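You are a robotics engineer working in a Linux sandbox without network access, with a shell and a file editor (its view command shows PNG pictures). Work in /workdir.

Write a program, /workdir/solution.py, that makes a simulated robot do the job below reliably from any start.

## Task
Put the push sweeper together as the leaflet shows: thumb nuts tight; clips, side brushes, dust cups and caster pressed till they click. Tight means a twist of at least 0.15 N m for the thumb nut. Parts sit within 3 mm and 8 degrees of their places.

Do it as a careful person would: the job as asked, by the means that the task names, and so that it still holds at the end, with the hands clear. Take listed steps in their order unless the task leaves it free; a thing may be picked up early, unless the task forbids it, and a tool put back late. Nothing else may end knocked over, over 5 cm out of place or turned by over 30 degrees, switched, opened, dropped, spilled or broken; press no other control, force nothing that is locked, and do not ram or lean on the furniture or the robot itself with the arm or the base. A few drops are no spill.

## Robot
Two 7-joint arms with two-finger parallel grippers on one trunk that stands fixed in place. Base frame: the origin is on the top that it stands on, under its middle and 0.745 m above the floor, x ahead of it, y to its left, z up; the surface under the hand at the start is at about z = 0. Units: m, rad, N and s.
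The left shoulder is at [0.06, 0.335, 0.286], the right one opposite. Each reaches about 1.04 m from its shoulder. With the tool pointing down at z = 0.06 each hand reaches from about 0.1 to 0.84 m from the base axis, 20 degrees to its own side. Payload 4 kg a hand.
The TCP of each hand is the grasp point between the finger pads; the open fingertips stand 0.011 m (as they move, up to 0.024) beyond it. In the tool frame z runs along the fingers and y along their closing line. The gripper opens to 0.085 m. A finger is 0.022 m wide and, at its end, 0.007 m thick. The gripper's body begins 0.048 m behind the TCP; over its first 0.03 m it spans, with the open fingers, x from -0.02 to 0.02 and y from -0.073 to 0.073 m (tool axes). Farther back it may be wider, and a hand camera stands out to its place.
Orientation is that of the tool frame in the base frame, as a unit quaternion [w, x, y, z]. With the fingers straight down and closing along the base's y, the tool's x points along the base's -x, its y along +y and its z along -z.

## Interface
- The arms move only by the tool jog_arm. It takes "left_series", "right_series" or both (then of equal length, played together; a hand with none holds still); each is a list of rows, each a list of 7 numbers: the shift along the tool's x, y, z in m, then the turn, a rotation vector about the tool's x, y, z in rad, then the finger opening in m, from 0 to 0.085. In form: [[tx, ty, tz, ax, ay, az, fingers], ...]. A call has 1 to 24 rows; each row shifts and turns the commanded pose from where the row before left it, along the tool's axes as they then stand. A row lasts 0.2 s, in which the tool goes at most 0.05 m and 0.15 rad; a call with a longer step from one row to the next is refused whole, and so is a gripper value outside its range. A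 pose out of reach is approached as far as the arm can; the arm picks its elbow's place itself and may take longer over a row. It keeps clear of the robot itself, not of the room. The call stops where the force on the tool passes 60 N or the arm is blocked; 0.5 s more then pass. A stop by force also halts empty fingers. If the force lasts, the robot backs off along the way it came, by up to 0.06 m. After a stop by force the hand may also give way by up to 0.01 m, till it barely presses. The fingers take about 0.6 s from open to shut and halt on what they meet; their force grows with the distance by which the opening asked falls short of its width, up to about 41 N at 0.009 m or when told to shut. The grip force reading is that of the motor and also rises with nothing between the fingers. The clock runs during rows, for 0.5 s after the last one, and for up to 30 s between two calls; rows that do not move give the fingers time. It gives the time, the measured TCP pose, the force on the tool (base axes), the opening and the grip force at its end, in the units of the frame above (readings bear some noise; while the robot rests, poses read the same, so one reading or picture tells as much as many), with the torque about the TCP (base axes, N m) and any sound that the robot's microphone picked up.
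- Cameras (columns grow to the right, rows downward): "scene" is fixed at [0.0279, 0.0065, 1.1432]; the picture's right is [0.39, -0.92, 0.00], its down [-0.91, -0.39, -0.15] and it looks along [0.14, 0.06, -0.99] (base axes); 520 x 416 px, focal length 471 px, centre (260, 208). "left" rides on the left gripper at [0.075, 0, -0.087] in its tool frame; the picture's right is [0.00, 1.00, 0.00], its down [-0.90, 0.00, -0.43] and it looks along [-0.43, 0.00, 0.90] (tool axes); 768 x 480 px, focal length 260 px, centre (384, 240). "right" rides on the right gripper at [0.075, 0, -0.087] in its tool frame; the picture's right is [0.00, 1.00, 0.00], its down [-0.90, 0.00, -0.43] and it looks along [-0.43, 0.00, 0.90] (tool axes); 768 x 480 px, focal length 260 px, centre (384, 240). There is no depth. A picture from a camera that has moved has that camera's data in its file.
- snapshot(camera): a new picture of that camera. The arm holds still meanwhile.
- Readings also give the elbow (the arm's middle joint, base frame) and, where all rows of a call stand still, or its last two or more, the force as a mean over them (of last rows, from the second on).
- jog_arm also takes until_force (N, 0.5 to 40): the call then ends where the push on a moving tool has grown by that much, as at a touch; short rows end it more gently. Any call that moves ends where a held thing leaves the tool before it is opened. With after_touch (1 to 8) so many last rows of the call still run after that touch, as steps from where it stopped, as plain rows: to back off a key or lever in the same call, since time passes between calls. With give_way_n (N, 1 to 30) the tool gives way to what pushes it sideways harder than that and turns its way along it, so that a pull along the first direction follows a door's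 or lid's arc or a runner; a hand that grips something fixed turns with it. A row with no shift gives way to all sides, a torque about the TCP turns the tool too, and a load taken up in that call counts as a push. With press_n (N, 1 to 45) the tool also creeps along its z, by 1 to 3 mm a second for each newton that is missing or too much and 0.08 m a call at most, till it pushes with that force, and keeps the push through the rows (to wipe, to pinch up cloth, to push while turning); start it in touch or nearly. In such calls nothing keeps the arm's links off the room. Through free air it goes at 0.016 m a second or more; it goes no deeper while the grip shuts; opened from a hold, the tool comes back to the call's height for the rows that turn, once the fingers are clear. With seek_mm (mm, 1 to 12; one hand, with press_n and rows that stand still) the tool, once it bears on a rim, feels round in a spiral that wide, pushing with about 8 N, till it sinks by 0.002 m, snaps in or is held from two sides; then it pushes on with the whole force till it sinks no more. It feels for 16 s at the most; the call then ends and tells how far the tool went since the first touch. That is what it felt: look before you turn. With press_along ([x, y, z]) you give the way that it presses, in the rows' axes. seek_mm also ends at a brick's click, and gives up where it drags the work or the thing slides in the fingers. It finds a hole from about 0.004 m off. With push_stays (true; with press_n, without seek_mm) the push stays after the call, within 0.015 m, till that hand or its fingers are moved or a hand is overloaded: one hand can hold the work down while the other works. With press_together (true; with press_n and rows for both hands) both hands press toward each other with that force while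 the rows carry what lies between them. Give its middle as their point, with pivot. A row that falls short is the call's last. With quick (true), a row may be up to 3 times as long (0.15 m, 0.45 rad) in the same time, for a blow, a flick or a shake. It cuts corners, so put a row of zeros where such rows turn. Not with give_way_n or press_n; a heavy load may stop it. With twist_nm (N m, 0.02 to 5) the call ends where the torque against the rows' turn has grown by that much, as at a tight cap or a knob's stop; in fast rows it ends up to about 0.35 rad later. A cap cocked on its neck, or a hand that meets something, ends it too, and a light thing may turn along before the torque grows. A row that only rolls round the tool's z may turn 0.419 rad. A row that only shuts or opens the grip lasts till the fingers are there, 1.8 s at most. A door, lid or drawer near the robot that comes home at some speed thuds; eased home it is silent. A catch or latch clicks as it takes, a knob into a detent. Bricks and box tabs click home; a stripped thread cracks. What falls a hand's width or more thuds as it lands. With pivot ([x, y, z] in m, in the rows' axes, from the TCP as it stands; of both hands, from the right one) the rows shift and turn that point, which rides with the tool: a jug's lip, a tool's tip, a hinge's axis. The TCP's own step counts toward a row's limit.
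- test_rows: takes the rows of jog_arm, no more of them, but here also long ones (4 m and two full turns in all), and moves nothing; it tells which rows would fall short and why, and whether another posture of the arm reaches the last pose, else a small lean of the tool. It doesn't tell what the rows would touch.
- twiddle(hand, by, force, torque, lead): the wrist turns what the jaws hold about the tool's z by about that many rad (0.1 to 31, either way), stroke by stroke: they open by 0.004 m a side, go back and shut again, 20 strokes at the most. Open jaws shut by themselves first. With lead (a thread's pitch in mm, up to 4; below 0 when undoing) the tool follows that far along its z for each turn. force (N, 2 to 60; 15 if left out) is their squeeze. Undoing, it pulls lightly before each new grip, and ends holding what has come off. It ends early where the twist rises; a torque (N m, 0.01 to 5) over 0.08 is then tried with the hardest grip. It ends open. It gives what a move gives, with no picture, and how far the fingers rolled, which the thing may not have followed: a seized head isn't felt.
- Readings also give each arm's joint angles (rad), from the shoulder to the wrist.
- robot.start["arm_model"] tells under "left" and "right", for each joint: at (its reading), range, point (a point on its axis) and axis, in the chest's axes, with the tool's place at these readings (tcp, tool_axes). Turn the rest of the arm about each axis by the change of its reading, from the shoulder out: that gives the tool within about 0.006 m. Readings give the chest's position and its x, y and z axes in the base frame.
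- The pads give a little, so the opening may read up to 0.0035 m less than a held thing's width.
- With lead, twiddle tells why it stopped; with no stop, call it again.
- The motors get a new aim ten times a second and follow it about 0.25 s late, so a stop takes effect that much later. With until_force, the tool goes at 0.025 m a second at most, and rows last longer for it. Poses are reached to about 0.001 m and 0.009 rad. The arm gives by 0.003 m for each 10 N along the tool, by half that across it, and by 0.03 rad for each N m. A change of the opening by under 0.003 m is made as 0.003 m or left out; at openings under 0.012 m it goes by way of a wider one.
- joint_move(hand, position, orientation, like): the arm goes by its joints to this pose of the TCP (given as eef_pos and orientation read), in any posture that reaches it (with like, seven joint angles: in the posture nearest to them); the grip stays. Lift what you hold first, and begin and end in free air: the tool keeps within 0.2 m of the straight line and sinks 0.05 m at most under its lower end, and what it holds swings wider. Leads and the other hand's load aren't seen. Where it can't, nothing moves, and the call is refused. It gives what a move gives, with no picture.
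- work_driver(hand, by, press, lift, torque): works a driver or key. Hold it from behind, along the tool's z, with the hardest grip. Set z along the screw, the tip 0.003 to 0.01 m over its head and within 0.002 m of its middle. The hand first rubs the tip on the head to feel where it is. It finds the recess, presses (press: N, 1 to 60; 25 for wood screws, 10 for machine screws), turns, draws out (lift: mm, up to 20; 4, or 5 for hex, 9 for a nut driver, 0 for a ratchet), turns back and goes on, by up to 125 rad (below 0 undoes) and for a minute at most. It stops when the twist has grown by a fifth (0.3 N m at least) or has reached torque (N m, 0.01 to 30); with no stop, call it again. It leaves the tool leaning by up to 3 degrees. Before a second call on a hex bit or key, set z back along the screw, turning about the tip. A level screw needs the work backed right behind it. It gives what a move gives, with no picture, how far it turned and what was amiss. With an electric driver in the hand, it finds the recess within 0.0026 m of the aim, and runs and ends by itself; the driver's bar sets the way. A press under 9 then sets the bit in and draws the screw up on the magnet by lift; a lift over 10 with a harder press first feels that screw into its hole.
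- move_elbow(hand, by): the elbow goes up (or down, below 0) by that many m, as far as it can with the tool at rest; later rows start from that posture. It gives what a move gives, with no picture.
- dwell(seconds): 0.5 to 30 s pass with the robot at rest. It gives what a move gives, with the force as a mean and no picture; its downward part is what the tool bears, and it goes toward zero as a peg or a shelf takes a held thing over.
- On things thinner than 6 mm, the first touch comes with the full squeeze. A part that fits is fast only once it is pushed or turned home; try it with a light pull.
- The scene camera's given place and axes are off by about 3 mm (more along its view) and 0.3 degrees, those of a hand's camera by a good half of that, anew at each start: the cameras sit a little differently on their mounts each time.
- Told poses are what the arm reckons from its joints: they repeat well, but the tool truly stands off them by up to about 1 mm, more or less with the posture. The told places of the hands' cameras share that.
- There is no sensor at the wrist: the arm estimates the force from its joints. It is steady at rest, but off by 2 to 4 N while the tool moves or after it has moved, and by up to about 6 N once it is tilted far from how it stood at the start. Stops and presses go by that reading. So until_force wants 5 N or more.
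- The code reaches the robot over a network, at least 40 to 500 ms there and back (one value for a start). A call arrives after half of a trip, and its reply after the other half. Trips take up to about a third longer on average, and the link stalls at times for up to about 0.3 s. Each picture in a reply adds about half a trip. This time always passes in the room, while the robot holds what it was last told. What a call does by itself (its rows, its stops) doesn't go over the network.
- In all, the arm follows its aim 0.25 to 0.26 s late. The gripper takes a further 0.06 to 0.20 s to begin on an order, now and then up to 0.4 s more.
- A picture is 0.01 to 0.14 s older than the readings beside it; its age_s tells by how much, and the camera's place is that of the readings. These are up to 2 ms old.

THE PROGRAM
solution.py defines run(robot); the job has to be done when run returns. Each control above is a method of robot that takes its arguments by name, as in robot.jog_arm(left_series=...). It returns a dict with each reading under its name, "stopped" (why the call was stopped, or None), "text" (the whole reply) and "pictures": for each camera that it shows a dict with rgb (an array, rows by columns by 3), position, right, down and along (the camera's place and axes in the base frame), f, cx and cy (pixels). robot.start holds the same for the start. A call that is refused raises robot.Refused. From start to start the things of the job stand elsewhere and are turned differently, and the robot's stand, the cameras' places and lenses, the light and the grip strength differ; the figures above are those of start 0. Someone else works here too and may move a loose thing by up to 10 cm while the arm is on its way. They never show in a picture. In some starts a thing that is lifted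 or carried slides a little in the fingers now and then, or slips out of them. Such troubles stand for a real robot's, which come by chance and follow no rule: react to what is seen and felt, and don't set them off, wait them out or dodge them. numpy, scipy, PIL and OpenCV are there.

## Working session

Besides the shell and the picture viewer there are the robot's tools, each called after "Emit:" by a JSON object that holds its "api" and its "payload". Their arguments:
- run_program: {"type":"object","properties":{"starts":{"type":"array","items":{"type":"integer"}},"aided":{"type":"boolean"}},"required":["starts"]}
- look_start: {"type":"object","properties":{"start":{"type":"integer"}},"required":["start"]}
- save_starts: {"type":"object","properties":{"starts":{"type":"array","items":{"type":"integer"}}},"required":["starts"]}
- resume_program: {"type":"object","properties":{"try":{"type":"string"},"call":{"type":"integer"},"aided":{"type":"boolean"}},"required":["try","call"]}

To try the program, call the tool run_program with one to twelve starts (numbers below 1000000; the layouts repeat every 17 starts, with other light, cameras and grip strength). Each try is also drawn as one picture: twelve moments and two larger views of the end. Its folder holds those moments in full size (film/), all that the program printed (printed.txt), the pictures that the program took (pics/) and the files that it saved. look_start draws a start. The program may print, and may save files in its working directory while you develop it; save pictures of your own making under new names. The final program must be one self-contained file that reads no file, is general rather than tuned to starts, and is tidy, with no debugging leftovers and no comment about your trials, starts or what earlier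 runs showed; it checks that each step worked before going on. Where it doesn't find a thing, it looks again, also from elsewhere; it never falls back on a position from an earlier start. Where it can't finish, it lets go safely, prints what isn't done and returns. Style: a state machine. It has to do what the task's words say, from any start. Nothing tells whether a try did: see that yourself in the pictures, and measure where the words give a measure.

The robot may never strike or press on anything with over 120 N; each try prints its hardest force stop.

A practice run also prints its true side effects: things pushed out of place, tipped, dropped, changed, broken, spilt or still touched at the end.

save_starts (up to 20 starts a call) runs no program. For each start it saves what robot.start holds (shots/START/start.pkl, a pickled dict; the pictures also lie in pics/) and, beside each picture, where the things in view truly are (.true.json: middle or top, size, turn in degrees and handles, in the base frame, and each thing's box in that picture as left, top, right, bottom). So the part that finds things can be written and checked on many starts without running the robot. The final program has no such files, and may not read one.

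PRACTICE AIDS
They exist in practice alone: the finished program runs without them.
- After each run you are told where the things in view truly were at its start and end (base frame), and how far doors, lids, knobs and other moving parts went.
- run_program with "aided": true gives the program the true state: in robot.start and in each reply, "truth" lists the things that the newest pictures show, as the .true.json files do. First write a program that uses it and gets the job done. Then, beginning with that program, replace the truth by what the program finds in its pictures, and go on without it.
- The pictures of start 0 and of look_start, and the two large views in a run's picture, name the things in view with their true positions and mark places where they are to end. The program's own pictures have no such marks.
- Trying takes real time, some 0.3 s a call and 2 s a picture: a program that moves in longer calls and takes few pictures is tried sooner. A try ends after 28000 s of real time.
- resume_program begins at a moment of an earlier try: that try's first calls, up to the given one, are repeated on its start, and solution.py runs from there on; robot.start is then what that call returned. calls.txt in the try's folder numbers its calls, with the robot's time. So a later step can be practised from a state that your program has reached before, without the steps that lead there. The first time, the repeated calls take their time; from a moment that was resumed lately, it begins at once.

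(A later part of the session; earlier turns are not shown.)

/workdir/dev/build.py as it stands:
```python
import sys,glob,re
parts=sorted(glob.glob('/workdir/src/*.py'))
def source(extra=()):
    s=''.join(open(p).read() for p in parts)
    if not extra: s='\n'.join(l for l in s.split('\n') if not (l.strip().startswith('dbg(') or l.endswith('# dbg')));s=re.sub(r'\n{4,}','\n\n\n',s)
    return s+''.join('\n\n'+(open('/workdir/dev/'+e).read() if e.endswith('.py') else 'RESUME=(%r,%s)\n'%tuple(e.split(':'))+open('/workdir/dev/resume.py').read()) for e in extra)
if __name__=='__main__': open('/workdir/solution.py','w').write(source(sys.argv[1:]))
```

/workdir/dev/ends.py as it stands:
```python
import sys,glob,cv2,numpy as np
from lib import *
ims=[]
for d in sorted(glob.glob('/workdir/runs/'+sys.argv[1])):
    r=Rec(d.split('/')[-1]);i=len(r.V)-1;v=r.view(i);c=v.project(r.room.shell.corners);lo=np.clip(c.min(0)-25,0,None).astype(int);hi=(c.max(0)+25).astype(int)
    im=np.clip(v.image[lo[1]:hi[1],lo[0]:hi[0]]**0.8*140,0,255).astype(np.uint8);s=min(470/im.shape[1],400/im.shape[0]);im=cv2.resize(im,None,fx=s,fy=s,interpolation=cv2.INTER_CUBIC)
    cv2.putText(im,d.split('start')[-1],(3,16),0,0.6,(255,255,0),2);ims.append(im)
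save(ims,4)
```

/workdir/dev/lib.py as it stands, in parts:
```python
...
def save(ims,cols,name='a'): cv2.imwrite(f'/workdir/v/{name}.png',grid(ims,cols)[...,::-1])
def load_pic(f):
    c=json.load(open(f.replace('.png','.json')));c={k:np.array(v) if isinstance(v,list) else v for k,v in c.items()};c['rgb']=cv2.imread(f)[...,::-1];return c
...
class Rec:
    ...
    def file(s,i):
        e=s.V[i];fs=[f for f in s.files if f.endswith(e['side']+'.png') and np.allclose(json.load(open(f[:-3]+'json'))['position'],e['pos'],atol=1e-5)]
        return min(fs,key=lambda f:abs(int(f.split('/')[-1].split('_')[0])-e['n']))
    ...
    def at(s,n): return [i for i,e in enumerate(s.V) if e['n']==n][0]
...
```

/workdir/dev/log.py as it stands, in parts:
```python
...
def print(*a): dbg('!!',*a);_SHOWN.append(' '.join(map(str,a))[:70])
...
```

Emit:
{"api": "run_program", "payload": {"starts": [96,602300,901994,323893,682426,35168,694548,729926,923133,235687,288331,55707]}}

```text
start 96: the program ran to its end; ended at 2406 s after 1283 calls; force stops 0; side effects: none; picture: runs/030_start96/film.png
truly, at the start (base frame, m): sweeper shell middle [0.244, -0.1, 0.023], turned -90.0 degrees; small gear middle [0.163, 0.415, 0.01], turned 162.0 degrees; middle gear middle [0.039, -0.149, 0.01], turned 98.0 degrees; large gear middle [0.186, 0.156, 0.019], turned 16.0 degrees; sweeper wheel middle [0.401, -0.444, 0.033], turned -89.0 degrees; large gear middle [0.191, -0.406, 0.019], turned -65.0 degrees; sweeper wheel middle [0.401, -0.497, 0.033], turned -89.0 degrees; brush roller middle [0.399, -0.338, 0.033], turned -89.0 degrees; lint comb middle [0.163, 0.299, 0.019], turned -123.0 degrees; gear cover middle [0.387, -0.105, 0.013], turned -89.0 degrees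; axle clip middle [0.006, 0.081, 0.008], turned 131.0 degrees; dust cup middle [0.302, 0.122, 0.017], turned 85.0 degrees; thumb nut middle [0.371, 0.088, 0.008], turned -19.0 degrees; side brush middle [0.484, 0.163, 0.009], turned 154.0 degrees; axle clip middle [0.27, -0.458, 0.008], turned -165.0 degrees; dust cup middle [0.21, -0.306, 0.017], turned 172.0 degrees
truly, at the end (base frame, m): sweeper shell middle [0.241, -0.095, 0.023], turned -93.0 degrees; small gear middle [0.242, -0.185, 0.021], turned -155.0 degrees; middle gear middle [0.272, -0.02, 0.021], turned -134.0 degrees; large gear middle [0.298, -0.185, 0.03], turned 72.0 degrees; sweeper wheel middle [0.227, 0.018, 0.031], turned -92.0 degrees; small gear middle [0.251, -0.005, 0.021], turned 62.0 degrees; middle gear middle [0.265, -0.172, 0.021], turned 42.0 degrees; sweeper wheel middle [0.216, -0.206, 0.031], turned 87.0 degrees; brush roller middle [0.221, -0.094, 0.031], turned 87.0 degrees; lint comb middle [0.256, -0.096, 0.023], turned 87.0 degrees; gear cover middle [0.302, -0.097, 0.034], turned 87.0 degrees; axle clip middle [0.218, -0.178, 0.037], turned -93.0 degrees; dust cup middle [0.175, -0.027, 0.021], turned -93.0 degrees; thumb nut middle [0.3, -0.125, 0.045], turned -102.0 degrees; side brush middle [0.298, -0.176, 0.047], turned -3.0 degrees; axle clip middle [0.226, -0.01, 0.037], turned 87.0 degrees
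2 msgs: GET_BEARINGS: the shell is not in sight | the sweeper is put together cpu 254

start 602300: the program ran to its end; ended at 2143 s after 1293 calls; force stops 0; side effects: none; picture: runs/030_start602300/film.png
truly, at the start (base frame, m): sweeper shell middle [0.25, 0.113, 0.023], turned -91.0 degrees; small gear middle [0.063, 0.151, 0.01], turned 68.0 degrees; middle gear middle [0.371, 0.456, 0.01], turned -64.0 degrees; large gear middle [0.119, 0.492, 0.019], turned 19.0 degrees; sweeper wheel middle [0.395, -0.231, 0.033], turned -88.0 degrees; small gear middle [0.166, -0.095, 0.01], turned 4.0 degrees; middle gear middle [0.094, -0.003, 0.01], turned 85.0 degrees; large gear middle [0.026, -0.148, 0.019], turned -26.0 degrees; sweeper wheel middle [0.395, -0.283, 0.033], turned -88.0 degrees; brush roller middle [0.392, -0.124, 0.033], turned -88.0 degrees; lint comb middle [0.345, 0.612, 0.019], turned 40.0 degrees; gear cover middle [0.4, 0.1, 0.013], turned -90.0 degrees; axle clip middle [0.006, 0.251, 0.008], turned -75.0 degrees; dust cup middle [0.148, 0.616, 0.017], turned 22.0 degrees; thumb nut middle [0.335, 0.392, 0.008], turned -107.0 degrees; side brush middle [0.333, 0.307, 0.009], turned 1.0 degrees
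truly, at the end (base frame, m): sweeper shell middle [0.252, 0.12, 0.023], turned -93.0 degrees; small gear middle [0.262, 0.21, 0.021], turned -139.0 degrees; middle gear middle [0.276, 0.043, 0.021], turned 151.0 degrees; large gear middle [0.308, 0.03, 0.03], turned -47.0 degrees; sweeper wheel middle [0.238, 0.232, 0.031], turned -93.0 degrees; small gear middle [0.253, 0.03, 0.021], turned 87.0 degrees; middle gear middle [0.284, 0.195, 0.021], turned -161.0 degrees; large gear middle [0.317, 0.203, 0.03], turned 143.0 degrees; sweeper wheel middle [0.226, 0.01, 0.031], turned -94.0 degrees; brush roller middle [0.232, 0.121, 0.031], turned 87.0 degrees; lint comb middle [0.267, 0.119, 0.023], turned 87.0 degrees; gear cover middle [0.312, 0.117, 0.034], turned 87.0 degrees; axle clip middle [0.237, 0.205, 0.037], turned -93.0 degrees; dust cup middle [0.179, 0.059, 0.021], turned -93.0 degrees; thumb nut middle [0.314, 0.144, 0.045], turned -166.0 degrees; side brush middle [0.322, 0.211, 0.047], turned -34.0 degrees
2 msgs: GET_BEARINGS: the shell is not in sight | the sweeper is put together cpu 254

start 901994: the program ran to its end; ended at 2744 s after 1376 calls; force stops 0; side effects: none; picture: runs/030_start901994/film.png
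truly, at the start (base frame, m): sweeper shell middle [0.244, 0.1, 0.023], turned -90.0 degrees; small gear middle [0.148, 0.296, 0.01], turned -161.0 degrees; middle gear middle [0.135, 0.499, 0.01], turned 168.0 degrees; large gear middle [0.063, 0.421, 0.019], turned 144.0 degrees; sweeper wheel middle [0.401, -0.245, 0.033], turned -90.0 degrees; small gear middle [0.599, -0.168, 0.01], turned -110.0 degrees; middle gear middle [0.065, -0.086, 0.01], turned -148.0 degrees; large gear middle [0.282, -0.094, 0.019], turned -107.0 degrees; sweeper wheel middle [0.399, -0.298, 0.033], turned -90.0 degrees; brush roller middle [0.401, -0.139, 0.033], turned -90.0 degrees; lint comb middle [0.249, 0.289, 0.019], turned 27.0 degrees; gear cover middle [0.387, 0.099, 0.013], turned -89.0 degrees; dust cup middle [0.345, 0.441, 0.017], turned 79.0 degrees; thumb nut middle [0.162, 0.347, 0.008], turned -7.0 degrees; side brush middle [0.385, 0.601, 0.009], turned 15.0 degrees; dust cup middle [0.281, -0.279, 0.017], turned -92.0 degrees
truly, at the end (base frame, m): sweeper shell middle [0.231, 0.106, 0.023], turned -91.0 degrees; small gear middle [0.239, 0.196, 0.021], turned -93.0 degrees; middle gear middle [0.261, 0.182, 0.021], turned 136.0 degrees; sweeper wheel middle [0.215, 0.218, 0.031], turned -91.0 degrees; small gear middle [0.234, 0.016, 0.021], turned -146.0 degrees; middle gear middle [0.257, 0.03, 0.021], turned -65.0 degrees; large gear middle [0.29, 0.019, 0.03], turned -141.0 degrees; sweeper wheel middle [0.209, -0.006, 0.031], turned -91.0 degrees; brush roller middle [0.211, 0.107, 0.031], turned 89.0 degrees; lint comb middle [0.246, 0.106, 0.023], turned 89.0 degrees; gear cover middle [0.291, 0.105, 0.034], turned -91.0 degrees; axle clip middle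 [0.214, 0.191, 0.037], turned -91.0 degrees; dust cup middle [0.16, 0.044, 0.021], turned -91.0 degrees; thumb nut middle [0.293, 0.132, 0.045], turned 49.0 degrees; side brush middle [0.298, 0.199, 0.047], turned -30.0 degrees; axle clip middle [0.21, 0.022, 0.037], turned -91.0 degrees
4 msgs: ALIGN: the middle gear has slipped out | SET_ASIDE: the large gear has slipped out | GRASP: the clip is no longer where it was | the sweeper is put together cpu 262

start 323893: the program ran to its end; ended at 2167 s after 1181 calls; force stops 0; side effects: none; picture: runs/030_start323893/film.png
truly, at the start (base frame, m): sweeper shell middle [0.297, -0.055, 0.023], turned -89.0 degrees; small gear middle [0.036, 0.168, 0.01], turned 11.0 degrees; middle gear middle [0.252, 0.209, 0.01], turned 149.0 degrees; large gear middle [0.17, 0.285, 0.019], turned 43.0 degrees; sweeper wheel middle [0.438, -0.375, 0.033], turned -90.0 degrees; small gear middle [0.361, -0.238, 0.01], turned -108.0 degrees; middle gear middle [0.555, -0.334, 0.01], turned -22.0 degrees; large gear middle [0.153, -0.069, 0.019], turned -108.0 degrees; sweeper wheel middle [0.436, -0.428, 0.033], turned -90.0 degrees; brush roller middle [0.439, -0.269, 0.033], turned -90.0 degrees; lint comb middle [0.359, 0.247, 0.019], turned -160.0 degrees; gear cover middle [0.45, -0.05, 0.013], turned -90.0 degrees; axle clip middle [0.228, 0.407, 0.008], turned 112.0 degrees; dust cup middle [0.416, 0.163, 0.017], turned -76.0 degrees; thumb nut middle [0.477, 0.317, 0.008], turned 43.0 degrees; side brush middle [0.336, 0.379, 0.009], turned 63.0 degrees
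truly, at the end (base frame, m): sweeper shell middle [0.285, -0.048, 0.023], turned -89.0 degrees; small gear middle [0.289, 0.042, 0.021], turned 64.0 degrees; middle gear middle [0.311, 0.029, 0.021], turned 128.0 degrees; large gear middle [0.344, 0.04, 0.03], turned 96.0 degrees; sweeper wheel middle [0.268, -0.161, 0.031], turned -88.0 degrees; small gear middle [0.292, -0.138, 0.021], turned -165.0 degrees; middle gear middle [0.314, -0.123, 0.021], turned 141.0 degrees; large gear middle [0.348, -0.133, 0.03], turned 133.0 degrees; sweeper wheel middle [0.263, 0.063, 0.031], turned 92.0 degrees; brush roller middle [0.266, -0.048, 0.031], turned 91.0 degrees; lint comb middle [0.3, -0.047, 0.023], turned 91.0 degrees; gear cover middle [0.345, -0.047, 0.034], turned 91.0 degrees; axle clip middle [0.267, -0.133, 0.037], turned -89.0 degrees; dust cup middle [0.217, -0.114, 0.021], turned -89.0 degrees; thumb nut middle [0.345, -0.02, 0.045], turned -173.0 degrees; side brush middle [0.353, 0.037, 0.047], turned -106.0 degrees
2 msgs: SEARCH: there is no room to take a look | the sweeper is put together cpu 241

start 682426: the program ran to its end; ended at 2958 s after 1430 calls; force stops 0; side effects: none; picture: runs/030_start682426/film.png
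truly, at the start (base frame, m): sweeper shell middle [0.289, -0.072, 0.023], turned -90.0 degrees; small gear middle [0.149, 0.125, 0.01], turned -150.0 degrees; middle gear middle [0.371, 0.224, 0.01], turned 149.0 degrees; sweeper wheel middle [0.452, -0.374, 0.033], turned -94.0 degrees; small gear middle [0.306, -0.554, 0.01], turned 132.0 degrees; middle gear middle [0.6, -0.32, 0.01], turned 162.0 degrees; sweeper wheel middle [0.447, -0.426, 0.033], turned -94.0 degrees; brush roller middle [0.461, -0.268, 0.033], turned -94.0 degrees; lint comb middle [0.493, 0.319, 0.019], turned 7.0 degrees; gear cover middle [0.457, 0.069, 0.013], turned -95.0 degrees; axle clip middle [0.285, 0.354, 0.008], turned 19.0 degrees; dust cup middle [0.274, 0.137, 0.017], turned -180.0 degrees; thumb nut middle [0.143, 0.376, 0.008], turned -40.0 degrees; side brush middle [0.162, 0.237, 0.009], turned -31.0 degrees; axle clip middle [0.488, -0.483, 0.008], turned 105.0 degrees; dust cup middle [0.265, -0.46, 0.017], turned -122.0 degrees
truly, at the end (base frame, m): sweeper shell middle [0.347, -0.034, 0.023], turned -76.0 degrees; small gear middle [0.374, -0.12, 0.021], turned -137.0 degrees; middle gear middle [0.357, 0.047, 0.021], turned 69.0 degrees; large gear middle [0.427, -0.103, 0.03], turned 87.0 degrees; sweeper wheel middle [0.356, -0.147, 0.031], turned -76.0 degrees; small gear middle [0.332, 0.055, 0.021], turned 76.0 degrees; middle gear middle [0.393, -0.101, 0.021], turned -15.0 degrees; large gear middle [0.386, 0.065, 0.03], turned 157.0 degrees; sweeper wheel middle [0.303, 0.07, 0.031], turned -76.0 degrees; brush roller middle [0.329, -0.037, 0.031], turned 104.0 degrees; lint comb middle [0.363, -0.03, 0.023], turned 104.0 degrees; gear cover middle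 [0.406, -0.02, 0.034], turned 104.0 degrees; axle clip middle [0.309, 0.044, 0.037], turned 103.0 degrees; dust cup middle [0.265, 0.013, 0.021], turned -77.0 degrees; thumb nut middle [0.413, -0.046, 0.045], turned -156.0 degrees; side brush middle [0.392, 0.058, 0.047], turned -136.0 degrees
6 msgs: GRASP: the fingers don't find the side brush as it was seen | SET_ASIDE: the shell doesn't show where it should be | SET_ASIDE: the dust cup has slipped out | the sweeper is put together cpu 398

start 35168: the program ran to its end; ended at 1827 s after 1161 calls; force stops 0; side effects: none; picture: runs/030_start35168/film.png
truly, at the start (base frame, m): sweeper shell middle [0.289, -0.072, 0.023], turned -90.0 degrees; small gear middle [0.149, 0.125, 0.01], turned -150.0 degrees; middle gear middle [0.371, 0.224, 0.01], turned 149.0 degrees; large gear middle [0.062, 0.217, 0.019], turned 93.0 degrees; sweeper wheel middle [0.452, -0.374, 0.033], turned -94.0 degrees; small gear middle [0.306, -0.554, 0.01], turned 132.0 degrees; middle gear middle [0.6, -0.32, 0.01], turned 162.0 degrees; large gear middle [0.095, -0.078, 0.019], turned 13.0 degrees; sweeper wheel middle [0.447, -0.426, 0.033], turned -94.0 degrees; brush roller middle [0.461, -0.268, 0.033], turned -94.0 degrees; lint comb middle [0.493, 0.319, 0.019], turned 7.0 degrees; gear cover middle [0.457, 0.069, 0.013], turned -95.0 degrees; axle clip middle [0.285, 0.354, 0.008], turned 19.0 degrees; dust cup middle [0.274, 0.137, 0.017], turned -180.0 degrees; thumb nut middle [0.143, 0.376, 0.008], turned -40.0 degrees; side brush middle [0.162, 0.237, 0.009], turned -31.0 degrees
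truly, at the end (base frame, m): sweeper shell middle [0.288, -0.069, 0.023], turned -94.0 degrees; small gear middle [0.3, 0.02, 0.021], turned -5.0 degrees; middle gear middle [0.321, 0.005, 0.021], turned 52.0 degrees; large gear middle [0.343, -0.16, 0.03], turned 71.0 degrees; sweeper wheel middle [0.262, -0.179, 0.031], turned -94.0 degrees; small gear middle [0.288, -0.159, 0.021], turned 27.0 degrees; middle gear middle [0.311, -0.147, 0.021], turned -34.0 degrees; large gear middle [0.355, 0.013, 0.03], turned 102.0 degrees; sweeper wheel middle [0.276, 0.044, 0.031], turned 86.0 degrees; brush roller middle [0.269, -0.068, 0.031], turned 86.0 degrees; lint comb middle [0.304, -0.071, 0.023], turned 86.0 degrees; gear cover middle [0.349, -0.073, 0.034], turned -94.0 degrees; axle clip middle [0.275, 0.016, 0.037], turned 86.0 degrees; dust cup middle [0.215, -0.129, 0.021], turned -94.0 degrees; thumb nut middle [0.347, -0.1, 0.045], turned -178.0 degrees; side brush middle [0.348, -0.152, 0.047], turned -34.0 degrees
1 msgs: the sweeper is put together cpu 218

start 694548: the program ran to its end; ended at 2012 s after 1210 calls; force stops 0; side effects: none; picture: runs/030_start694548/film.png
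truly, at the start (base frame, m): sweeper shell middle [0.258, 0.137, 0.023], turned -90.0 degrees; small gear middle [0.339, 0.415, 0.01], turned -17.0 degrees; middle gear middle [0.086, 0.478, 0.01], turned 78.0 degrees; large gear middle [0.251, 0.545, 0.019], turned 81.0 degrees; sweeper wheel middle [0.441, -0.228, 0.033], turned -84.0 degrees; small gear middle [0.569, -0.241, 0.01], turned -129.0 degrees; middle gear middle [0.301, -0.128, 0.01], turned 137.0 degrees; large gear middle [0.066, -0.21, 0.019], turned -38.0 degrees; sweeper wheel middle [0.445, -0.281, 0.033], turned -84.0 degrees; brush roller middle [0.431, -0.123, 0.033], turned -84.0 degrees; lint comb middle [0.324, 0.572, 0.019], turned -86.0 degrees; gear cover middle [0.42, 0.141, 0.013], turned -103.0 degrees; axle clip middle [0.407, 0.58, 0.008], turned -64.0 degrees; dust cup middle [0.217, 0.422, 0.017], turned 170.0 degrees; thumb nut middle [0.277, 0.643, 0.008], turned 133.0 degrees; side brush middle [0.469, 0.437, 0.009], turned 161.0 degrees
truly, at the end (base frame, m): sweeper shell middle [0.249, 0.144, 0.023], turned -92.0 degrees; small gear middle [0.251, 0.054, 0.021], turned -30.0 degrees; middle gear middle [0.28, 0.218, 0.021], turned -4.0 degrees; sweeper wheel middle [0.234, 0.257, 0.031], turned -92.0 degrees; small gear middle [0.259, 0.233, 0.021], turned 159.0 degrees; middle gear middle [0.274, 0.067, 0.021], turned 20.0 degrees; large gear middle [0.306, 0.055, 0.03], turned -128.0 degrees; sweeper wheel middle [0.225, 0.034, 0.031], turned -92.0 degrees; brush roller middle [0.229, 0.144, 0.031], turned -92.0 degrees; lint comb middle [0.264, 0.143, 0.023], turned -92.0 degrees; gear cover middle [0.309, 0.141, 0.034], turned 88.0 degrees; axle clip middle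 [0.233, 0.229, 0.037], turned -92.0 degrees; dust cup middle [0.183, 0.211, 0.021], turned -93.0 degrees; thumb nut middle [0.311, 0.168, 0.045], turned 85.0 degrees; side brush middle [0.304, 0.063, 0.047], turned 13.0 degrees; axle clip middle [0.226, 0.06, 0.037], turned 88.0 degrees
1 msgs: the sweeper is put together cpu 203

start 729926: the program ran to its end; ended at 2210 s after 1287 calls; force stops 0; side effects: none; picture: runs/030_start729926/film.png
truly, at the start (base frame, m): sweeper shell middle [0.303, -0.136, 0.023], turned -90.0 degrees; small gear middle [0.051, 0.097, 0.01], turned 159.0 degrees; middle gear middle [0.328, 0.232, 0.01], turned -47.0 degrees; large gear middle [0.105, -0.125, 0.019], turned 57.0 degrees; sweeper wheel middle [0.451, -0.464, 0.033], turned -94.0 degrees; small gear middle [0.548, -0.48, 0.01], turned 34.0 degrees; middle gear middle [0.161, -0.355, 0.01], turned 36.0 degrees; large gear middle [0.045, -0.216, 0.019], turned -27.0 degrees; sweeper wheel middle [0.446, -0.517, 0.033], turned -94.0 degrees; brush roller middle [0.458, -0.358, 0.033], turned -94.0 degrees; lint comb middle [0.173, 0.348, 0.019], turned -70.0 degrees; gear cover middle [0.463, -0.148, 0.013], turned -89.0 degrees; axle clip middle [0.402, 0.2, 0.008], turned -24.0 degrees; dust cup middle [0.106, 0.205, 0.017], turned 176.0 degrees; thumb nut middle [0.101, 0.133, 0.008], turned 104.0 degrees; side brush middle [0.41, 0.068, 0.009], turned 3.0 degrees
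truly, at the end (base frame, m): sweeper shell middle [0.296, -0.14, 0.023], turned -96.0 degrees; small gear middle [0.293, -0.231, 0.021], turned 112.0 degrees; middle gear middle [0.331, -0.068, 0.021], turned 122.0 degrees; large gear middle [0.365, -0.06, 0.03], turned 19.0 degrees; sweeper wheel middle [0.288, -0.027, 0.031], turned 84.0 degrees; small gear middle [0.31, -0.051, 0.021], turned -4.0 degrees; middle gear middle [0.316, -0.219, 0.021], turned 93.0 degrees; large gear middle [0.348, -0.233, 0.03], turned 9.0 degrees; sweeper wheel middle [0.266, -0.25, 0.031], turned -95.0 degrees; brush roller middle [0.276, -0.138, 0.031], turned 84.0 degrees; lint comb middle [0.312, -0.142, 0.023], turned 84.0 degrees; gear cover middle [0.357, -0.146, 0.034], turned -96.0 degrees; axle clip middle [0.285, -0.054, 0.037], turned 85.0 degrees; dust cup middle [0.221, -0.198, 0.021], turned -96.0 degrees; thumb nut middle [0.359, -0.12, 0.045], turned 106.0 degrees; side brush middle [0.358, -0.066, 0.047], turned 129.0 degrees
2 msgs: GRASP: the middle gear is no longer where it was | the sweeper is put together cpu 257

start 923133: the program ran to its end; ended at 1960 s after 1232 calls; force stops 0; side effects: none; picture: runs/030_start923133/film.png
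truly, at the start (base frame, m): sweeper shell middle [0.3, -0.144, 0.023], turned -91.0 degrees; middle gear middle [0.155, -0.225, 0.01], turned 138.0 degrees; large gear middle [0.31, 0.215, 0.019], turned -144.0 degrees; sweeper wheel middle [0.457, -0.499, 0.033], turned -91.0 degrees; small gear middle [0.523, -0.441, 0.01], turned -148.0 degrees; large gear middle [0.205, -0.342, 0.019], turned -48.0 degrees; sweeper wheel middle [0.455, -0.551, 0.033], turned -91.0 degrees; brush roller middle [0.458, -0.393, 0.033], turned -91.0 degrees; lint comb middle [0.117, 0.134, 0.019], turned 149.0 degrees; gear cover middle [0.451, -0.125, 0.013], turned -94.0 degrees; axle clip middle [0.308, 0.393, 0.008], turned -98.0 degrees; dust cup middle [0.335, 0.092, 0.017], turned -180.0 degrees; thumb nut middle [0.132, 0.215, 0.008], turned 8.0 degrees; side brush middle [0.443, 0.103, 0.009], turned -83.0 degrees; axle clip middle [0.303, -0.52, 0.008], turned 128.0 degrees; dust cup middle [0.353, -0.362, 0.017], turned 121.0 degrees
truly, at the end (base frame, m): sweeper shell middle [0.285, -0.142, 0.023], turned -93.0 degrees; small gear middle [0.287, -0.232, 0.021], turned 26.0 degrees; middle gear middle [0.318, -0.067, 0.021], turned 124.0 degrees; large gear middle [0.351, -0.059, 0.03], turned -178.0 degrees; sweeper wheel middle [0.273, -0.029, 0.031], turned 87.0 degrees; small gear middle [0.296, -0.052, 0.021], turned 98.0 degrees; middle gear middle [0.31, -0.219, 0.021], turned 93.0 degrees; large gear middle [0.342, -0.232, 0.03], turned -161.0 degrees; sweeper wheel middle [0.26, -0.252, 0.031], turned 87.0 degrees; brush roller middle [0.266, -0.141, 0.031], turned 87.0 degrees; lint comb middle [0.301, -0.143, 0.023], turned -93.0 degrees; gear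 cover middle [0.346, -0.146, 0.034], turned 87.0 degrees; axle clip middle [0.262, -0.225, 0.037], turned 87.0 degrees; dust cup middle [0.213, -0.203, 0.021], turned -93.0 degrees; thumb nut middle [0.348, -0.118, 0.045], turned -63.0 degrees; side brush middle [0.345, -0.052, 0.047], turned 41.0 degrees
2 msgs: GET_BEARINGS: the left hand falls short of its aim | the sweeper is put together cpu 219

start 235687: the program ran to its end; ended at 2427 s after 1275 calls; force stops 0; side effects: none; picture: runs/030_start235687/film.png
truly, at the start (base frame, m): sweeper shell middle [0.3, -0.144, 0.023], turned -91.0 degrees; small gear middle [0.352, 0.283, 0.01], turned 127.0 degrees; middle gear middle [0.155, -0.225, 0.01], turned 138.0 degrees; large gear middle [0.31, 0.215, 0.019], turned -144.0 degrees; sweeper wheel middle [0.457, -0.499, 0.033], turned -91.0 degrees; small gear middle [0.523, -0.441, 0.01], turned -148.0 degrees; middle gear middle [0.099, -0.519, 0.01], turned 1.0 degrees; large gear middle [0.205, -0.342, 0.019], turned -48.0 degrees; sweeper wheel middle [0.455, -0.551, 0.033], turned -91.0 degrees; brush roller middle [0.458, -0.393, 0.033], turned -91.0 degrees; lint comb middle [0.117, 0.134, 0.019], turned 149.0 degrees; gear cover middle [0.451, -0.125, 0.013], turned -94.0 degrees; axle clip middle [0.308, 0.393, 0.008], turned -98.0 degrees; dust cup middle [0.335, 0.092, 0.017], turned -180.0 degrees; thumb nut middle [0.132, 0.215, 0.008], turned 8.0 degrees; side brush middle [0.443, 0.103, 0.009], turned -83.0 degrees
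truly, at the end (base frame, m): sweeper shell middle [0.298, -0.136, 0.023], turned -94.0 degrees; small gear middle [0.297, -0.226, 0.021], turned -27.0 degrees; middle gear middle [0.332, -0.062, 0.021], turned -66.0 degrees; large gear middle [0.366, -0.054, 0.03], turned -103.0 degrees; sweeper wheel middle [0.288, -0.024, 0.031], turned -95.0 degrees; small gear middle [0.311, -0.047, 0.021], turned -77.0 degrees; middle gear middle [0.321, -0.214, 0.021], turned 116.0 degrees; large gear middle [0.353, -0.227, 0.03], turned 50.0 degrees; sweeper wheel middle [0.271, -0.247, 0.031], turned 86.0 degrees; brush roller middle [0.279, -0.135, 0.031], turned 86.0 degrees; lint comb middle [0.314, -0.137, 0.023], turned -94.0 degrees; gear cover middle [0.359, -0.141, 0.034], turned -94.0 degrees; axle clip middle [0.273, -0.219, 0.037], turned 85.0 degrees; dust cup middle [0.225, -0.196, 0.021], turned -94.0 degrees; thumb nut middle [0.361, -0.114, 0.045], turned 145.0 degrees; side brush middle [0.36, -0.048, 0.047], turned 41.0 degrees
4 msgs: GRASP: the middle gear is no longer where it was | GRASP: the large gear has slipped out | SET_ASIDE: the large gear has slipped out | the sweeper is put together cpu 314

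start 288331: the program ran to its end; ended at 2796 s after 1302 calls; force stops 0; side effects: none; picture: runs/030_start288331/film.png
truly, at the start (base frame, m): sweeper shell middle [0.244, -0.1, 0.023], turned -90.0 degrees; small gear middle [0.163, 0.415, 0.01], turned 162.0 degrees; middle gear middle [0.039, -0.149, 0.01], turned 98.0 degrees; sweeper wheel middle [0.401, -0.444, 0.033], turned -89.0 degrees; middle gear middle [0.108, -0.239, 0.01], turned 89.0 degrees; large gear middle [0.191, -0.406, 0.019], turned -65.0 degrees; sweeper wheel middle [0.401, -0.497, 0.033], turned -89.0 degrees; brush roller middle [0.399, -0.338, 0.033], turned -89.0 degrees; lint comb middle [0.163, 0.299, 0.019], turned -123.0 degrees; gear cover middle [0.387, -0.105, 0.013], turned -89.0 degrees; axle clip middle [0.006, 0.081, 0.008], turned 131.0 degrees; thumb nut middle [0.371, 0.088, 0.008], turned -19.0 degrees; side brush middle [0.484, 0.163, 0.009], turned 154.0 degrees; axle clip middle [0.27, -0.458, 0.008], turned -165.0 degrees; dust cup middle [0.21, -0.306, 0.017], turned 172.0 degrees; thumb nut middle [0.302, -0.296, 0.008], turned 106.0 degrees
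truly, at the end (base frame, m): sweeper shell middle [0.248, -0.097, 0.023], turned -92.0 degrees; small gear middle [0.25, -0.187, 0.021], turned -167.0 degrees; middle gear middle [0.279, -0.022, 0.021], turned -130.0 degrees; large gear middle [0.306, -0.186, 0.03], turned 75.0 degrees; sweeper wheel middle [0.233, 0.017, 0.031], turned 88.0 degrees; middle gear middle [0.273, -0.174, 0.021], turned 58.0 degrees; large gear middle [0.312, -0.013, 0.03], turned 17.0 degrees; sweeper wheel middle [0.224, -0.209, 0.031], turned -93.0 degrees; brush roller middle [0.228, -0.097, 0.031], turned -92.0 degrees; lint comb middle [0.263, -0.098, 0.023], turned -92.0 degrees; gear cover middle [0.308, -0.1, 0.034], turned 88.0 degrees; axle clip middle [0.226, -0.181, 0.037], turned -92.0 degrees; dust cup middle [0.182, -0.03, 0.021], turned -92.0 degrees; thumb nut middle [0.308, -0.127, 0.045], turned -124.0 degrees; side brush middle [0.317, -0.006, 0.047], turned -32.0 degrees; axle clip middle [0.232, -0.012, 0.037], turned 88.0 degrees
1 msgs: the sweeper is put together cpu 284

start 55707: the program ran to its end; ended at 2334 s after 1185 calls; force stops 0; side effects: none; picture: runs/030_start55707/film.png
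truly, at the start (base frame, m): sweeper shell middle [0.29, -0.252, 0.023], turned -87.0 degrees; small gear middle [0.126, 0.083, 0.01], turned -156.0 degrees; middle gear middle [0.152, -0.263, 0.01], turned -95.0 degrees; large gear middle [0.233, 0.105, 0.019], turned 49.0 degrees; sweeper wheel middle [0.451, -0.61, 0.033], turned -85.0 degrees; small gear middle [0.259, -0.548, 0.01], turned -85.0 degrees; middle gear middle [0.018, -0.419, 0.01], turned 64.0 degrees; large gear middle [0.339, -0.469, 0.019], turned -166.0 degrees; sweeper wheel middle [0.455, -0.662, 0.033], turned -85.0 degrees; brush roller middle [0.441, -0.504, 0.033], turned -85.0 degrees; lint comb middle [0.299, 0.06, 0.019], turned -86.0 degrees; gear cover middle [0.448, -0.252, 0.013], turned -93.0 degrees; axle clip middle [0.563, 0.057, 0.008], turned -72.0 degrees; dust cup middle [0.109, -0.081, 0.017], turned 109.0 degrees; thumb nut middle [0.217, 0.011, 0.008], turned -41.0 degrees; side brush middle [0.368, 0.035, 0.009], turned -3.0 degrees
truly, at the end (base frame, m): sweeper shell middle [0.291, -0.252, 0.023], turned -87.0 degrees; small gear middle [0.301, -0.342, 0.021], turned -147.0 degrees; middle gear middle [0.323, -0.327, 0.021], turned -103.0 degrees; large gear middle [0.356, -0.336, 0.03], turned 21.0 degrees; sweeper wheel middle [0.266, -0.14, 0.031], turned -87.0 degrees; middle gear middle [0.315, -0.175, 0.021], turned 125.0 degrees; sweeper wheel middle [0.277, -0.365, 0.031], turned 93.0 degrees; brush roller middle [0.272, -0.254, 0.031], turned -87.0 degrees; lint comb middle [0.306, -0.252, 0.023], turned -87.0 degrees; gear cover middle [0.352, -0.25, 0.034], turned 93.0 degrees; axle clip middle [0.268, -0.169, 0.037], turned -87.0 degrees; dust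 cup middle [0.225, -0.32, 0.021], turned -87.0 degrees; thumb nut middle [0.351, -0.222, 0.045], turned -122.0 degrees; side brush middle [0.349, -0.341, 0.047], turned 122.0 degrees; axle clip middle [0.276, -0.338, 0.037], turned -87.0 degrees; dust cup middle [0.219, -0.192, 0.021], turned -87.0 degrees
1 msgs: the sweeper is put together cpu 209
```

```bash
cd /workdir/runs; grep -h "bearings" 030_start{96,602300,923133}/log.txt; echo; grep -n "!!\|found shell\|  shell " 030_start682426/log.txt | cut -c1-170; echo; grep -B8 -A6 "no room" 030_start323893/log.txt | cut -c1-200; head -8 030_start923133/log.txt; cd ../dev; python ends.py '030_*'
```

```text
[2]   bearings 0.01 [0.877 0.301]
[8]   bearings 0.79 [ 0.241 -0.096]
[2]   bearings 0.35 [0.249 0.06 ]
[8]   bearings 0.61 [0.25  0.113]
[2]   bearings 0.74 [ 0.299 -0.144]

118:[174] !! GRASP: the large gear is no longer where it was
495:[1012] !! ALIGN: the side brush has slipped out
509:[1038] !! GRASP: the fingers don't find the side brush as it was seen
528:[1074]   shell 0.66 0.1 [-5.04  3.51  0.08] [-0.   0.  -2.1]
529:[1074] !! SET_ASIDE: the shell doesn't show where it should be
532:[1077]   found shell 0.76 [60.96 35.75  0.08] [ 0.1  0.  15.8]
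540:[1095]   shell 0.15 0.55 [-0.37  1.03 -0.42] [-0.1 -0.  -0.1]
693:[1319] !! SET_ASIDE: the dust cup has slipped out
756:[1428] !! the sweeper is put together

[1096]   notice []
[1096]   shell 0.12 0.26 [-5.95  4.62 -0.01] [-0. -0. -2.]
[1096]   notice ['dust cu0.50^']
[1096] CHOOSE 1988.3
[1096] SEARCH 1988.3
[1103]   located dust cup 0.66 [0.417 0.164 0.017] up [-0.014 -0.004  1.   ] 
[1103] CHOOSE 2021.3
[1103] SEARCH 2021.3
[1103] !! SEARCH: there is no room to take a look
[1103] RECOVER 2021.3
[1103] CHOOSE 2021.3
[1103] SEARCH 2021.3
[1105]   missed dust cup [-0.123  0.541  0.017] 0.1
[1105]   notice []
[1105] CHOOSE 2032.2
[0] GET_BEARINGS 0.0
[2]   bearings 0.74 [ 0.299 -0.144]
[4] !! GET_BEARINGS: the left hand falls short of its aim
[4] RECOVER 4.1
[4] SURVEY 4.1
[14] calibrated left 4 [-1.95  0.57 -3.76] [ 2.5 -3.7  2. ] 0.84
[14]   notice ['side br0.78', 'large g0.77', 'cover0.91', 'dust cu0.90', 'dust cu0.80', 'caster0.63^']
[14]   notice ['middle 0.84', 'cover0.84']
```

View /workdir/v/a.png

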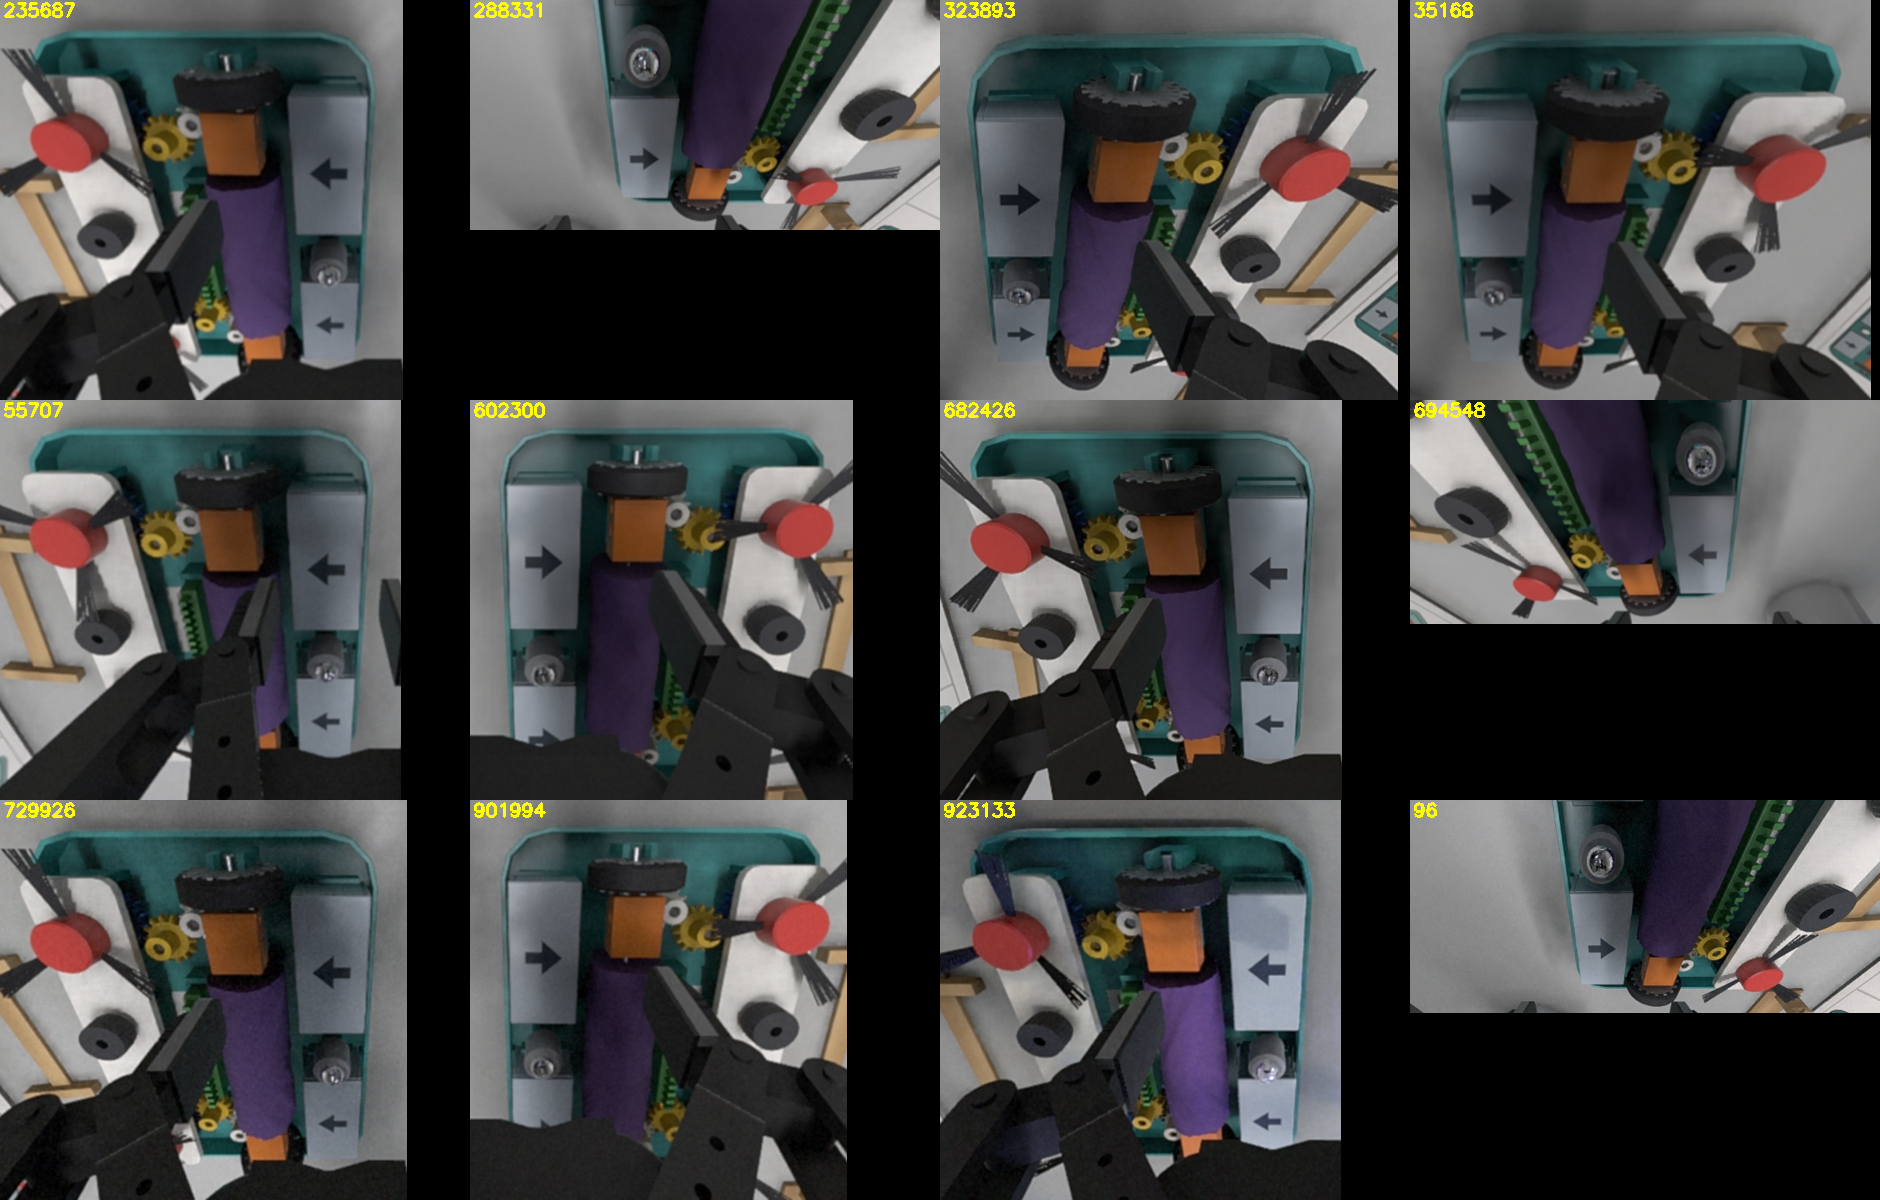

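```bash
cd /workdir/runs; sed -n '490,545p' 030_start682426/log.txt | cut -c1-190; cd ../dev; python - <<'E'
from lib import *
L=pickle.load(open('/workdir/runs/030_start682426/log.pkl','rb'))
for i in range(1056,1076):
    c,a,r=L['calls'][i]
    print(i+1,c,a.get('hand',a.get('camera',list(a)[0])),np.round(r['left_eef_pos'],3),np.round(r['right_eef_pos'],3),np.round(r['left_wrist_force'],1),np.round(r['right_wrist_force'],1),round(r['time'],1))
L=pickle.load(open('/workdir/runs/030_start923133/log.pkl','rb'))
print(L['start']['left_eef_pos'],L['start']['left_joint angles'])
for i in range(2,5): print(L['calls'][i][2]['text'][:300])
E
```

```text
[998]   seen 0.83 True [ 0.58 -0.9  -0.  ] [0.  0.  0.1]
[998] GRASP 1911.1
[1000]   close 0.76 [ 0.35 -0.46  0.17] [-0.  0. -0.]
[1009]   width 28.1 missed [ 0.91  0.15 -0.44] [ 0.  -0.  -0.1] [-0.3 -0.7 -0.5]
[1010] ALIGN 1930.3
[1012] !! ALIGN: the side brush has slipped out
[1012] RECOVER 1935.0
[1016]   notice ['side br0.75', 'caster0.47^']
[1016] CHOOSE 1939.6
[1016] SEARCH 1939.6
[1024]   located side brush 0.37 [ 0.206 -0.14   0.019] up [0.145 0.348 0.926] askew
[1024] CHOOSE 1969.0
[1024] PLAN side brush left 2.66 staged [ 0.206 -0.14   0.019] w 27.8 lean 17 15
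[1024] APPROACH 1969.0
[1026]   notice ['side br0.69', 'caster0.44^']
[1026]   seen 0 True [0. 0. 0.] [0. 0. 0.]
[1026] GRASP 2005.0
[1028]   close 0.34 [-0.37 -0.35  0.  ] [-1.5  2.2  0.1]
[1038]   width 0.0 missed [-1.29 -2.22  7.28] [ 0.3  0.  -0.1] [ 2.1 -3.2  8.4]
[1038] !! GRASP: the fingers don't find the side brush as it was seen
[1038] RECOVER 2022.4
[1042]   notice ['side br0.67']
[1042] CHOOSE 2028.2
[1042] SEARCH 2028.2
[1048]   located side brush 0.77 [ 0.206 -0.133  0.015] up [-0.224  0.161  0.961] askew
[1048] CHOOSE 2044.4
[1054]   located side brush 0.85 [0.158 0.229 0.008] up [0.003 0.001 1.   ] 
[1054] CHOOSE 2096.6
[1054] PLAN side brush right 2.95 staged [ 0.206 -0.133  0.015] w 27.8 lean 21 15
[1054] APPROACH 2096.6
[1059]   notice ['dust cu0.85^']
[1059]   seen 0 True [0. 0. 0.] [0. 0. 0.]
[1059] GRASP 2125.7
[1061]   close 0.78 [ 0.4  -0.07  0.74] [ 0.4 -0.5  0.1]
[1071]   width 27.7 missed [ 0.72 -0.13 -1.09] [ 0.1  0.1 -0.1] [1.9 2.1 0.9]
[1072] SET_ASIDE 2144.5
[1074]   load 0.42 0.71 [ 0.   0.2 -4. ] 14.4 27.7 SLID
[1074]   settled 0.79 [ 0.3  0.  -0.3] [-0.1 -1.3 -0. ]
[1074]   shell 0.66 0.1 [-5.04  3.51  0.08] [-0.   0.  -2.1]
[1074] !! SET_ASIDE: the shell doesn't show where it should be
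[1074] RECOVER 2147.4
[1075] FIND_SHELL 2150.1
[1077]   found shell 0.76 [60.96 35.75  0.08] [ 0.1  0.  15.8]
[1077] SET_ASIDE 2157.3
[1079]   load 0.77 0.77 [ 0.  -0.   0.5] 0.7 27.7 
[1079]   settled 0.77 [0.  0.  0.4] [ 0.  -0.6  0.1]
[1079]   notice ['side br0.80']
[1088]   missed caster [0.218 0.068 0.013] 0.01
[1088]   notice ['side br0.95']
[1088] CHOOSE 2185.2
[1095]   shell 0.15 0.55 [-0.37  1.03 -0.42] [-0.1 -0.  -0.1]
[1095]   located side brush 0.84 [0.145 0.05  0.008] up [-0.002  0.001  1.   ] 
[1095] CHOOSE 2210.0
[1095] PLAN side brush right 0.97 [ 0.061 -0.087  0.039] [0.145 0.05  0.008] w 27.8 lean 0 0
[1095] APPROACH 2210.0
[1097]   notice ['side br0.87', 'dust cu0.43^']
1057 joint_move right [0.283 0.39  0.499] [ 0.374 -0.309  0.295] [-0.8 -1.5 -1.1] [ 0.3  0.4 -0.2] 2122.0
1058 joint_move right [0.283 0.39  0.499] [ 0.218 -0.11   0.106] [-0.7 -1.5 -1.1] [2.2 0.6 0. ] 2125.7Traceback (most recent call last):
  File "<stdin>", line 5, in <module>
KeyError: 'left_eef_pos'
```

```bash
cd /workdir/dev; python - <<'E'
from lib import *
L=pickle.load(open('/workdir/runs/030_start682426/log.pkl','rb'))
for i in range(1058,1076):
    c,a,r=L['calls'][i]
    if 'right_eef_pos' in r: print(i+1,c,np.round(r['right_eef_pos'],3),np.round(r['right_wrist_force'],1),round(r['time'],1),round(r['right_width']*1000,1))
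L=pickle.load(open('/workdir/runs/030_start923133/log.pkl','rb'))
print(L['start']['left_eef_pos'],L['start']['left_joint angles'])
for i in range(2,5): print(L['calls'][i][2]['text'][:400])
R=Rec('030_start682426')
ims=[]
for n in (1059,1061,1074,1077):
    i=R.at(n);ims.append(load_pic(R.file(i))['rgb'])
save(ims,2)
E
```

```text
1060 jog_arm [ 0.214 -0.121  0.065] [1.2 1.7 0.3] 2129.1 37.6
1062 jog_arm [ 0.214 -0.121  0.062] [1.3 1.6 1. ] 2131.0 37.6
1063 jog_arm [ 0.214 -0.122  0.059] [0.7 1.1 1.8] 2132.2 37.6
1064 jog_arm [ 0.213 -0.123  0.055] [1.1 1.9 0.9] 2133.5 37.6
1065 jog_arm [ 0.214 -0.124  0.052] [1.2 2.1 0.7] 2134.8 37.6
1066 jog_arm [ 0.213 -0.125  0.048] [0.7 1.7 0.5] 2136.1 37.6
1067 jog_arm [ 0.212 -0.125  0.046] [1.5 1.7 0.1] 2137.3 37.6
1068 jog_arm [ 0.212 -0.127  0.042] [0.3 2.2 1.5] 2138.6 37.6
1069 jog_arm [ 0.211 -0.127  0.039] [1.  1.2 0.2] 2139.9 37.6
1070 jog_arm [ 0.211 -0.128  0.035] [2.  2.1 0.9] 2141.1 37.6
1071 jog_arm [ 0.211 -0.128  0.035] [1.9 2.1 0.9] 2142.4 27.7
1072 jog_arm [ 0.211 -0.128  0.106] [ 1.1  1.5 -4.5] 2144.5 27.7
1073 joint_move [ 0.44  -0.073  0.102] [0.3 2.5 0.8] 2147.4 27.7
1075 jog_arm [ 0.44  -0.072  0.11 ] [ 1.5  2.2 -1.2] 2150.1 27.7
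1076 joint_move [ 0.291 -0.043  0.296] [ 2.1  2.  -0.2] 2157.3 27.7
[0.5784, -0.0125, 0.2573] [0.497, 0.833, -0.244, 0.768, 0.18, 1.557, 2.475]
time: 3.3
left_eef_pos: [0.5777, -0.012, 0.37]
left_orientation: [0.001, 0.001, 1.0, -0.002]
left_wrist_force: [-1.6, 0.6, 1.4]
left_moment: [-0.2, 0.02, 0.21]
left_width: 0.0853
left_finger_force: 0.0
left_joint angles: [0.579, 0.958, -0.031, 0.112, 0.028, 2.068, 2.559]
left_elbow: [0.351, 0.146, 0.528]
left hand out of reach, approached as far as the arm can: row 5 (row 5: joint 6 at its end (1 
time: 4.1
left_eef_pos: [0.5765, -0.0112, 0.3722]
left_orientation: [0.001, 0.001, 1.0, -0.002]
left_wrist_force: [-1.9, 0.3, 0.9]
left_moment: [-0.18, -0.02, 0.13]
left_width: 0.0853
left_finger_force: 0.1
left_joint angles: [0.579, 0.951, -0.033, 0.117, 0.03, 2.07, 2.559]
left_elbow: [0.3501, 0.1469, 0.53]
left hand out of reach, approached as far as the arm can: row 1 (row 1: joint 6 at its end
time: 7.7
left_eef_pos: [0.5764, -0.0111, 0.3724]
left_orientation: [0.002, 0.001, 1.0, -0.002]
left_wrist_force: [-2.0, 0.2, 0.8]
left_moment: [-0.16, -0.03, 0.12]
left_width: 0.0853
left_finger_force: 0.1
left_joint angles: [0.579, 0.951, -0.031, 0.115, 0.028, 2.07, 2.559]
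left_elbow: [0.3501, 0.1469, 0.53]
right_eef_pos: [0.3936, -0.3192, 0.4216]
right_orientation: [0.094, -0.617, 0.777, 0.077]
```

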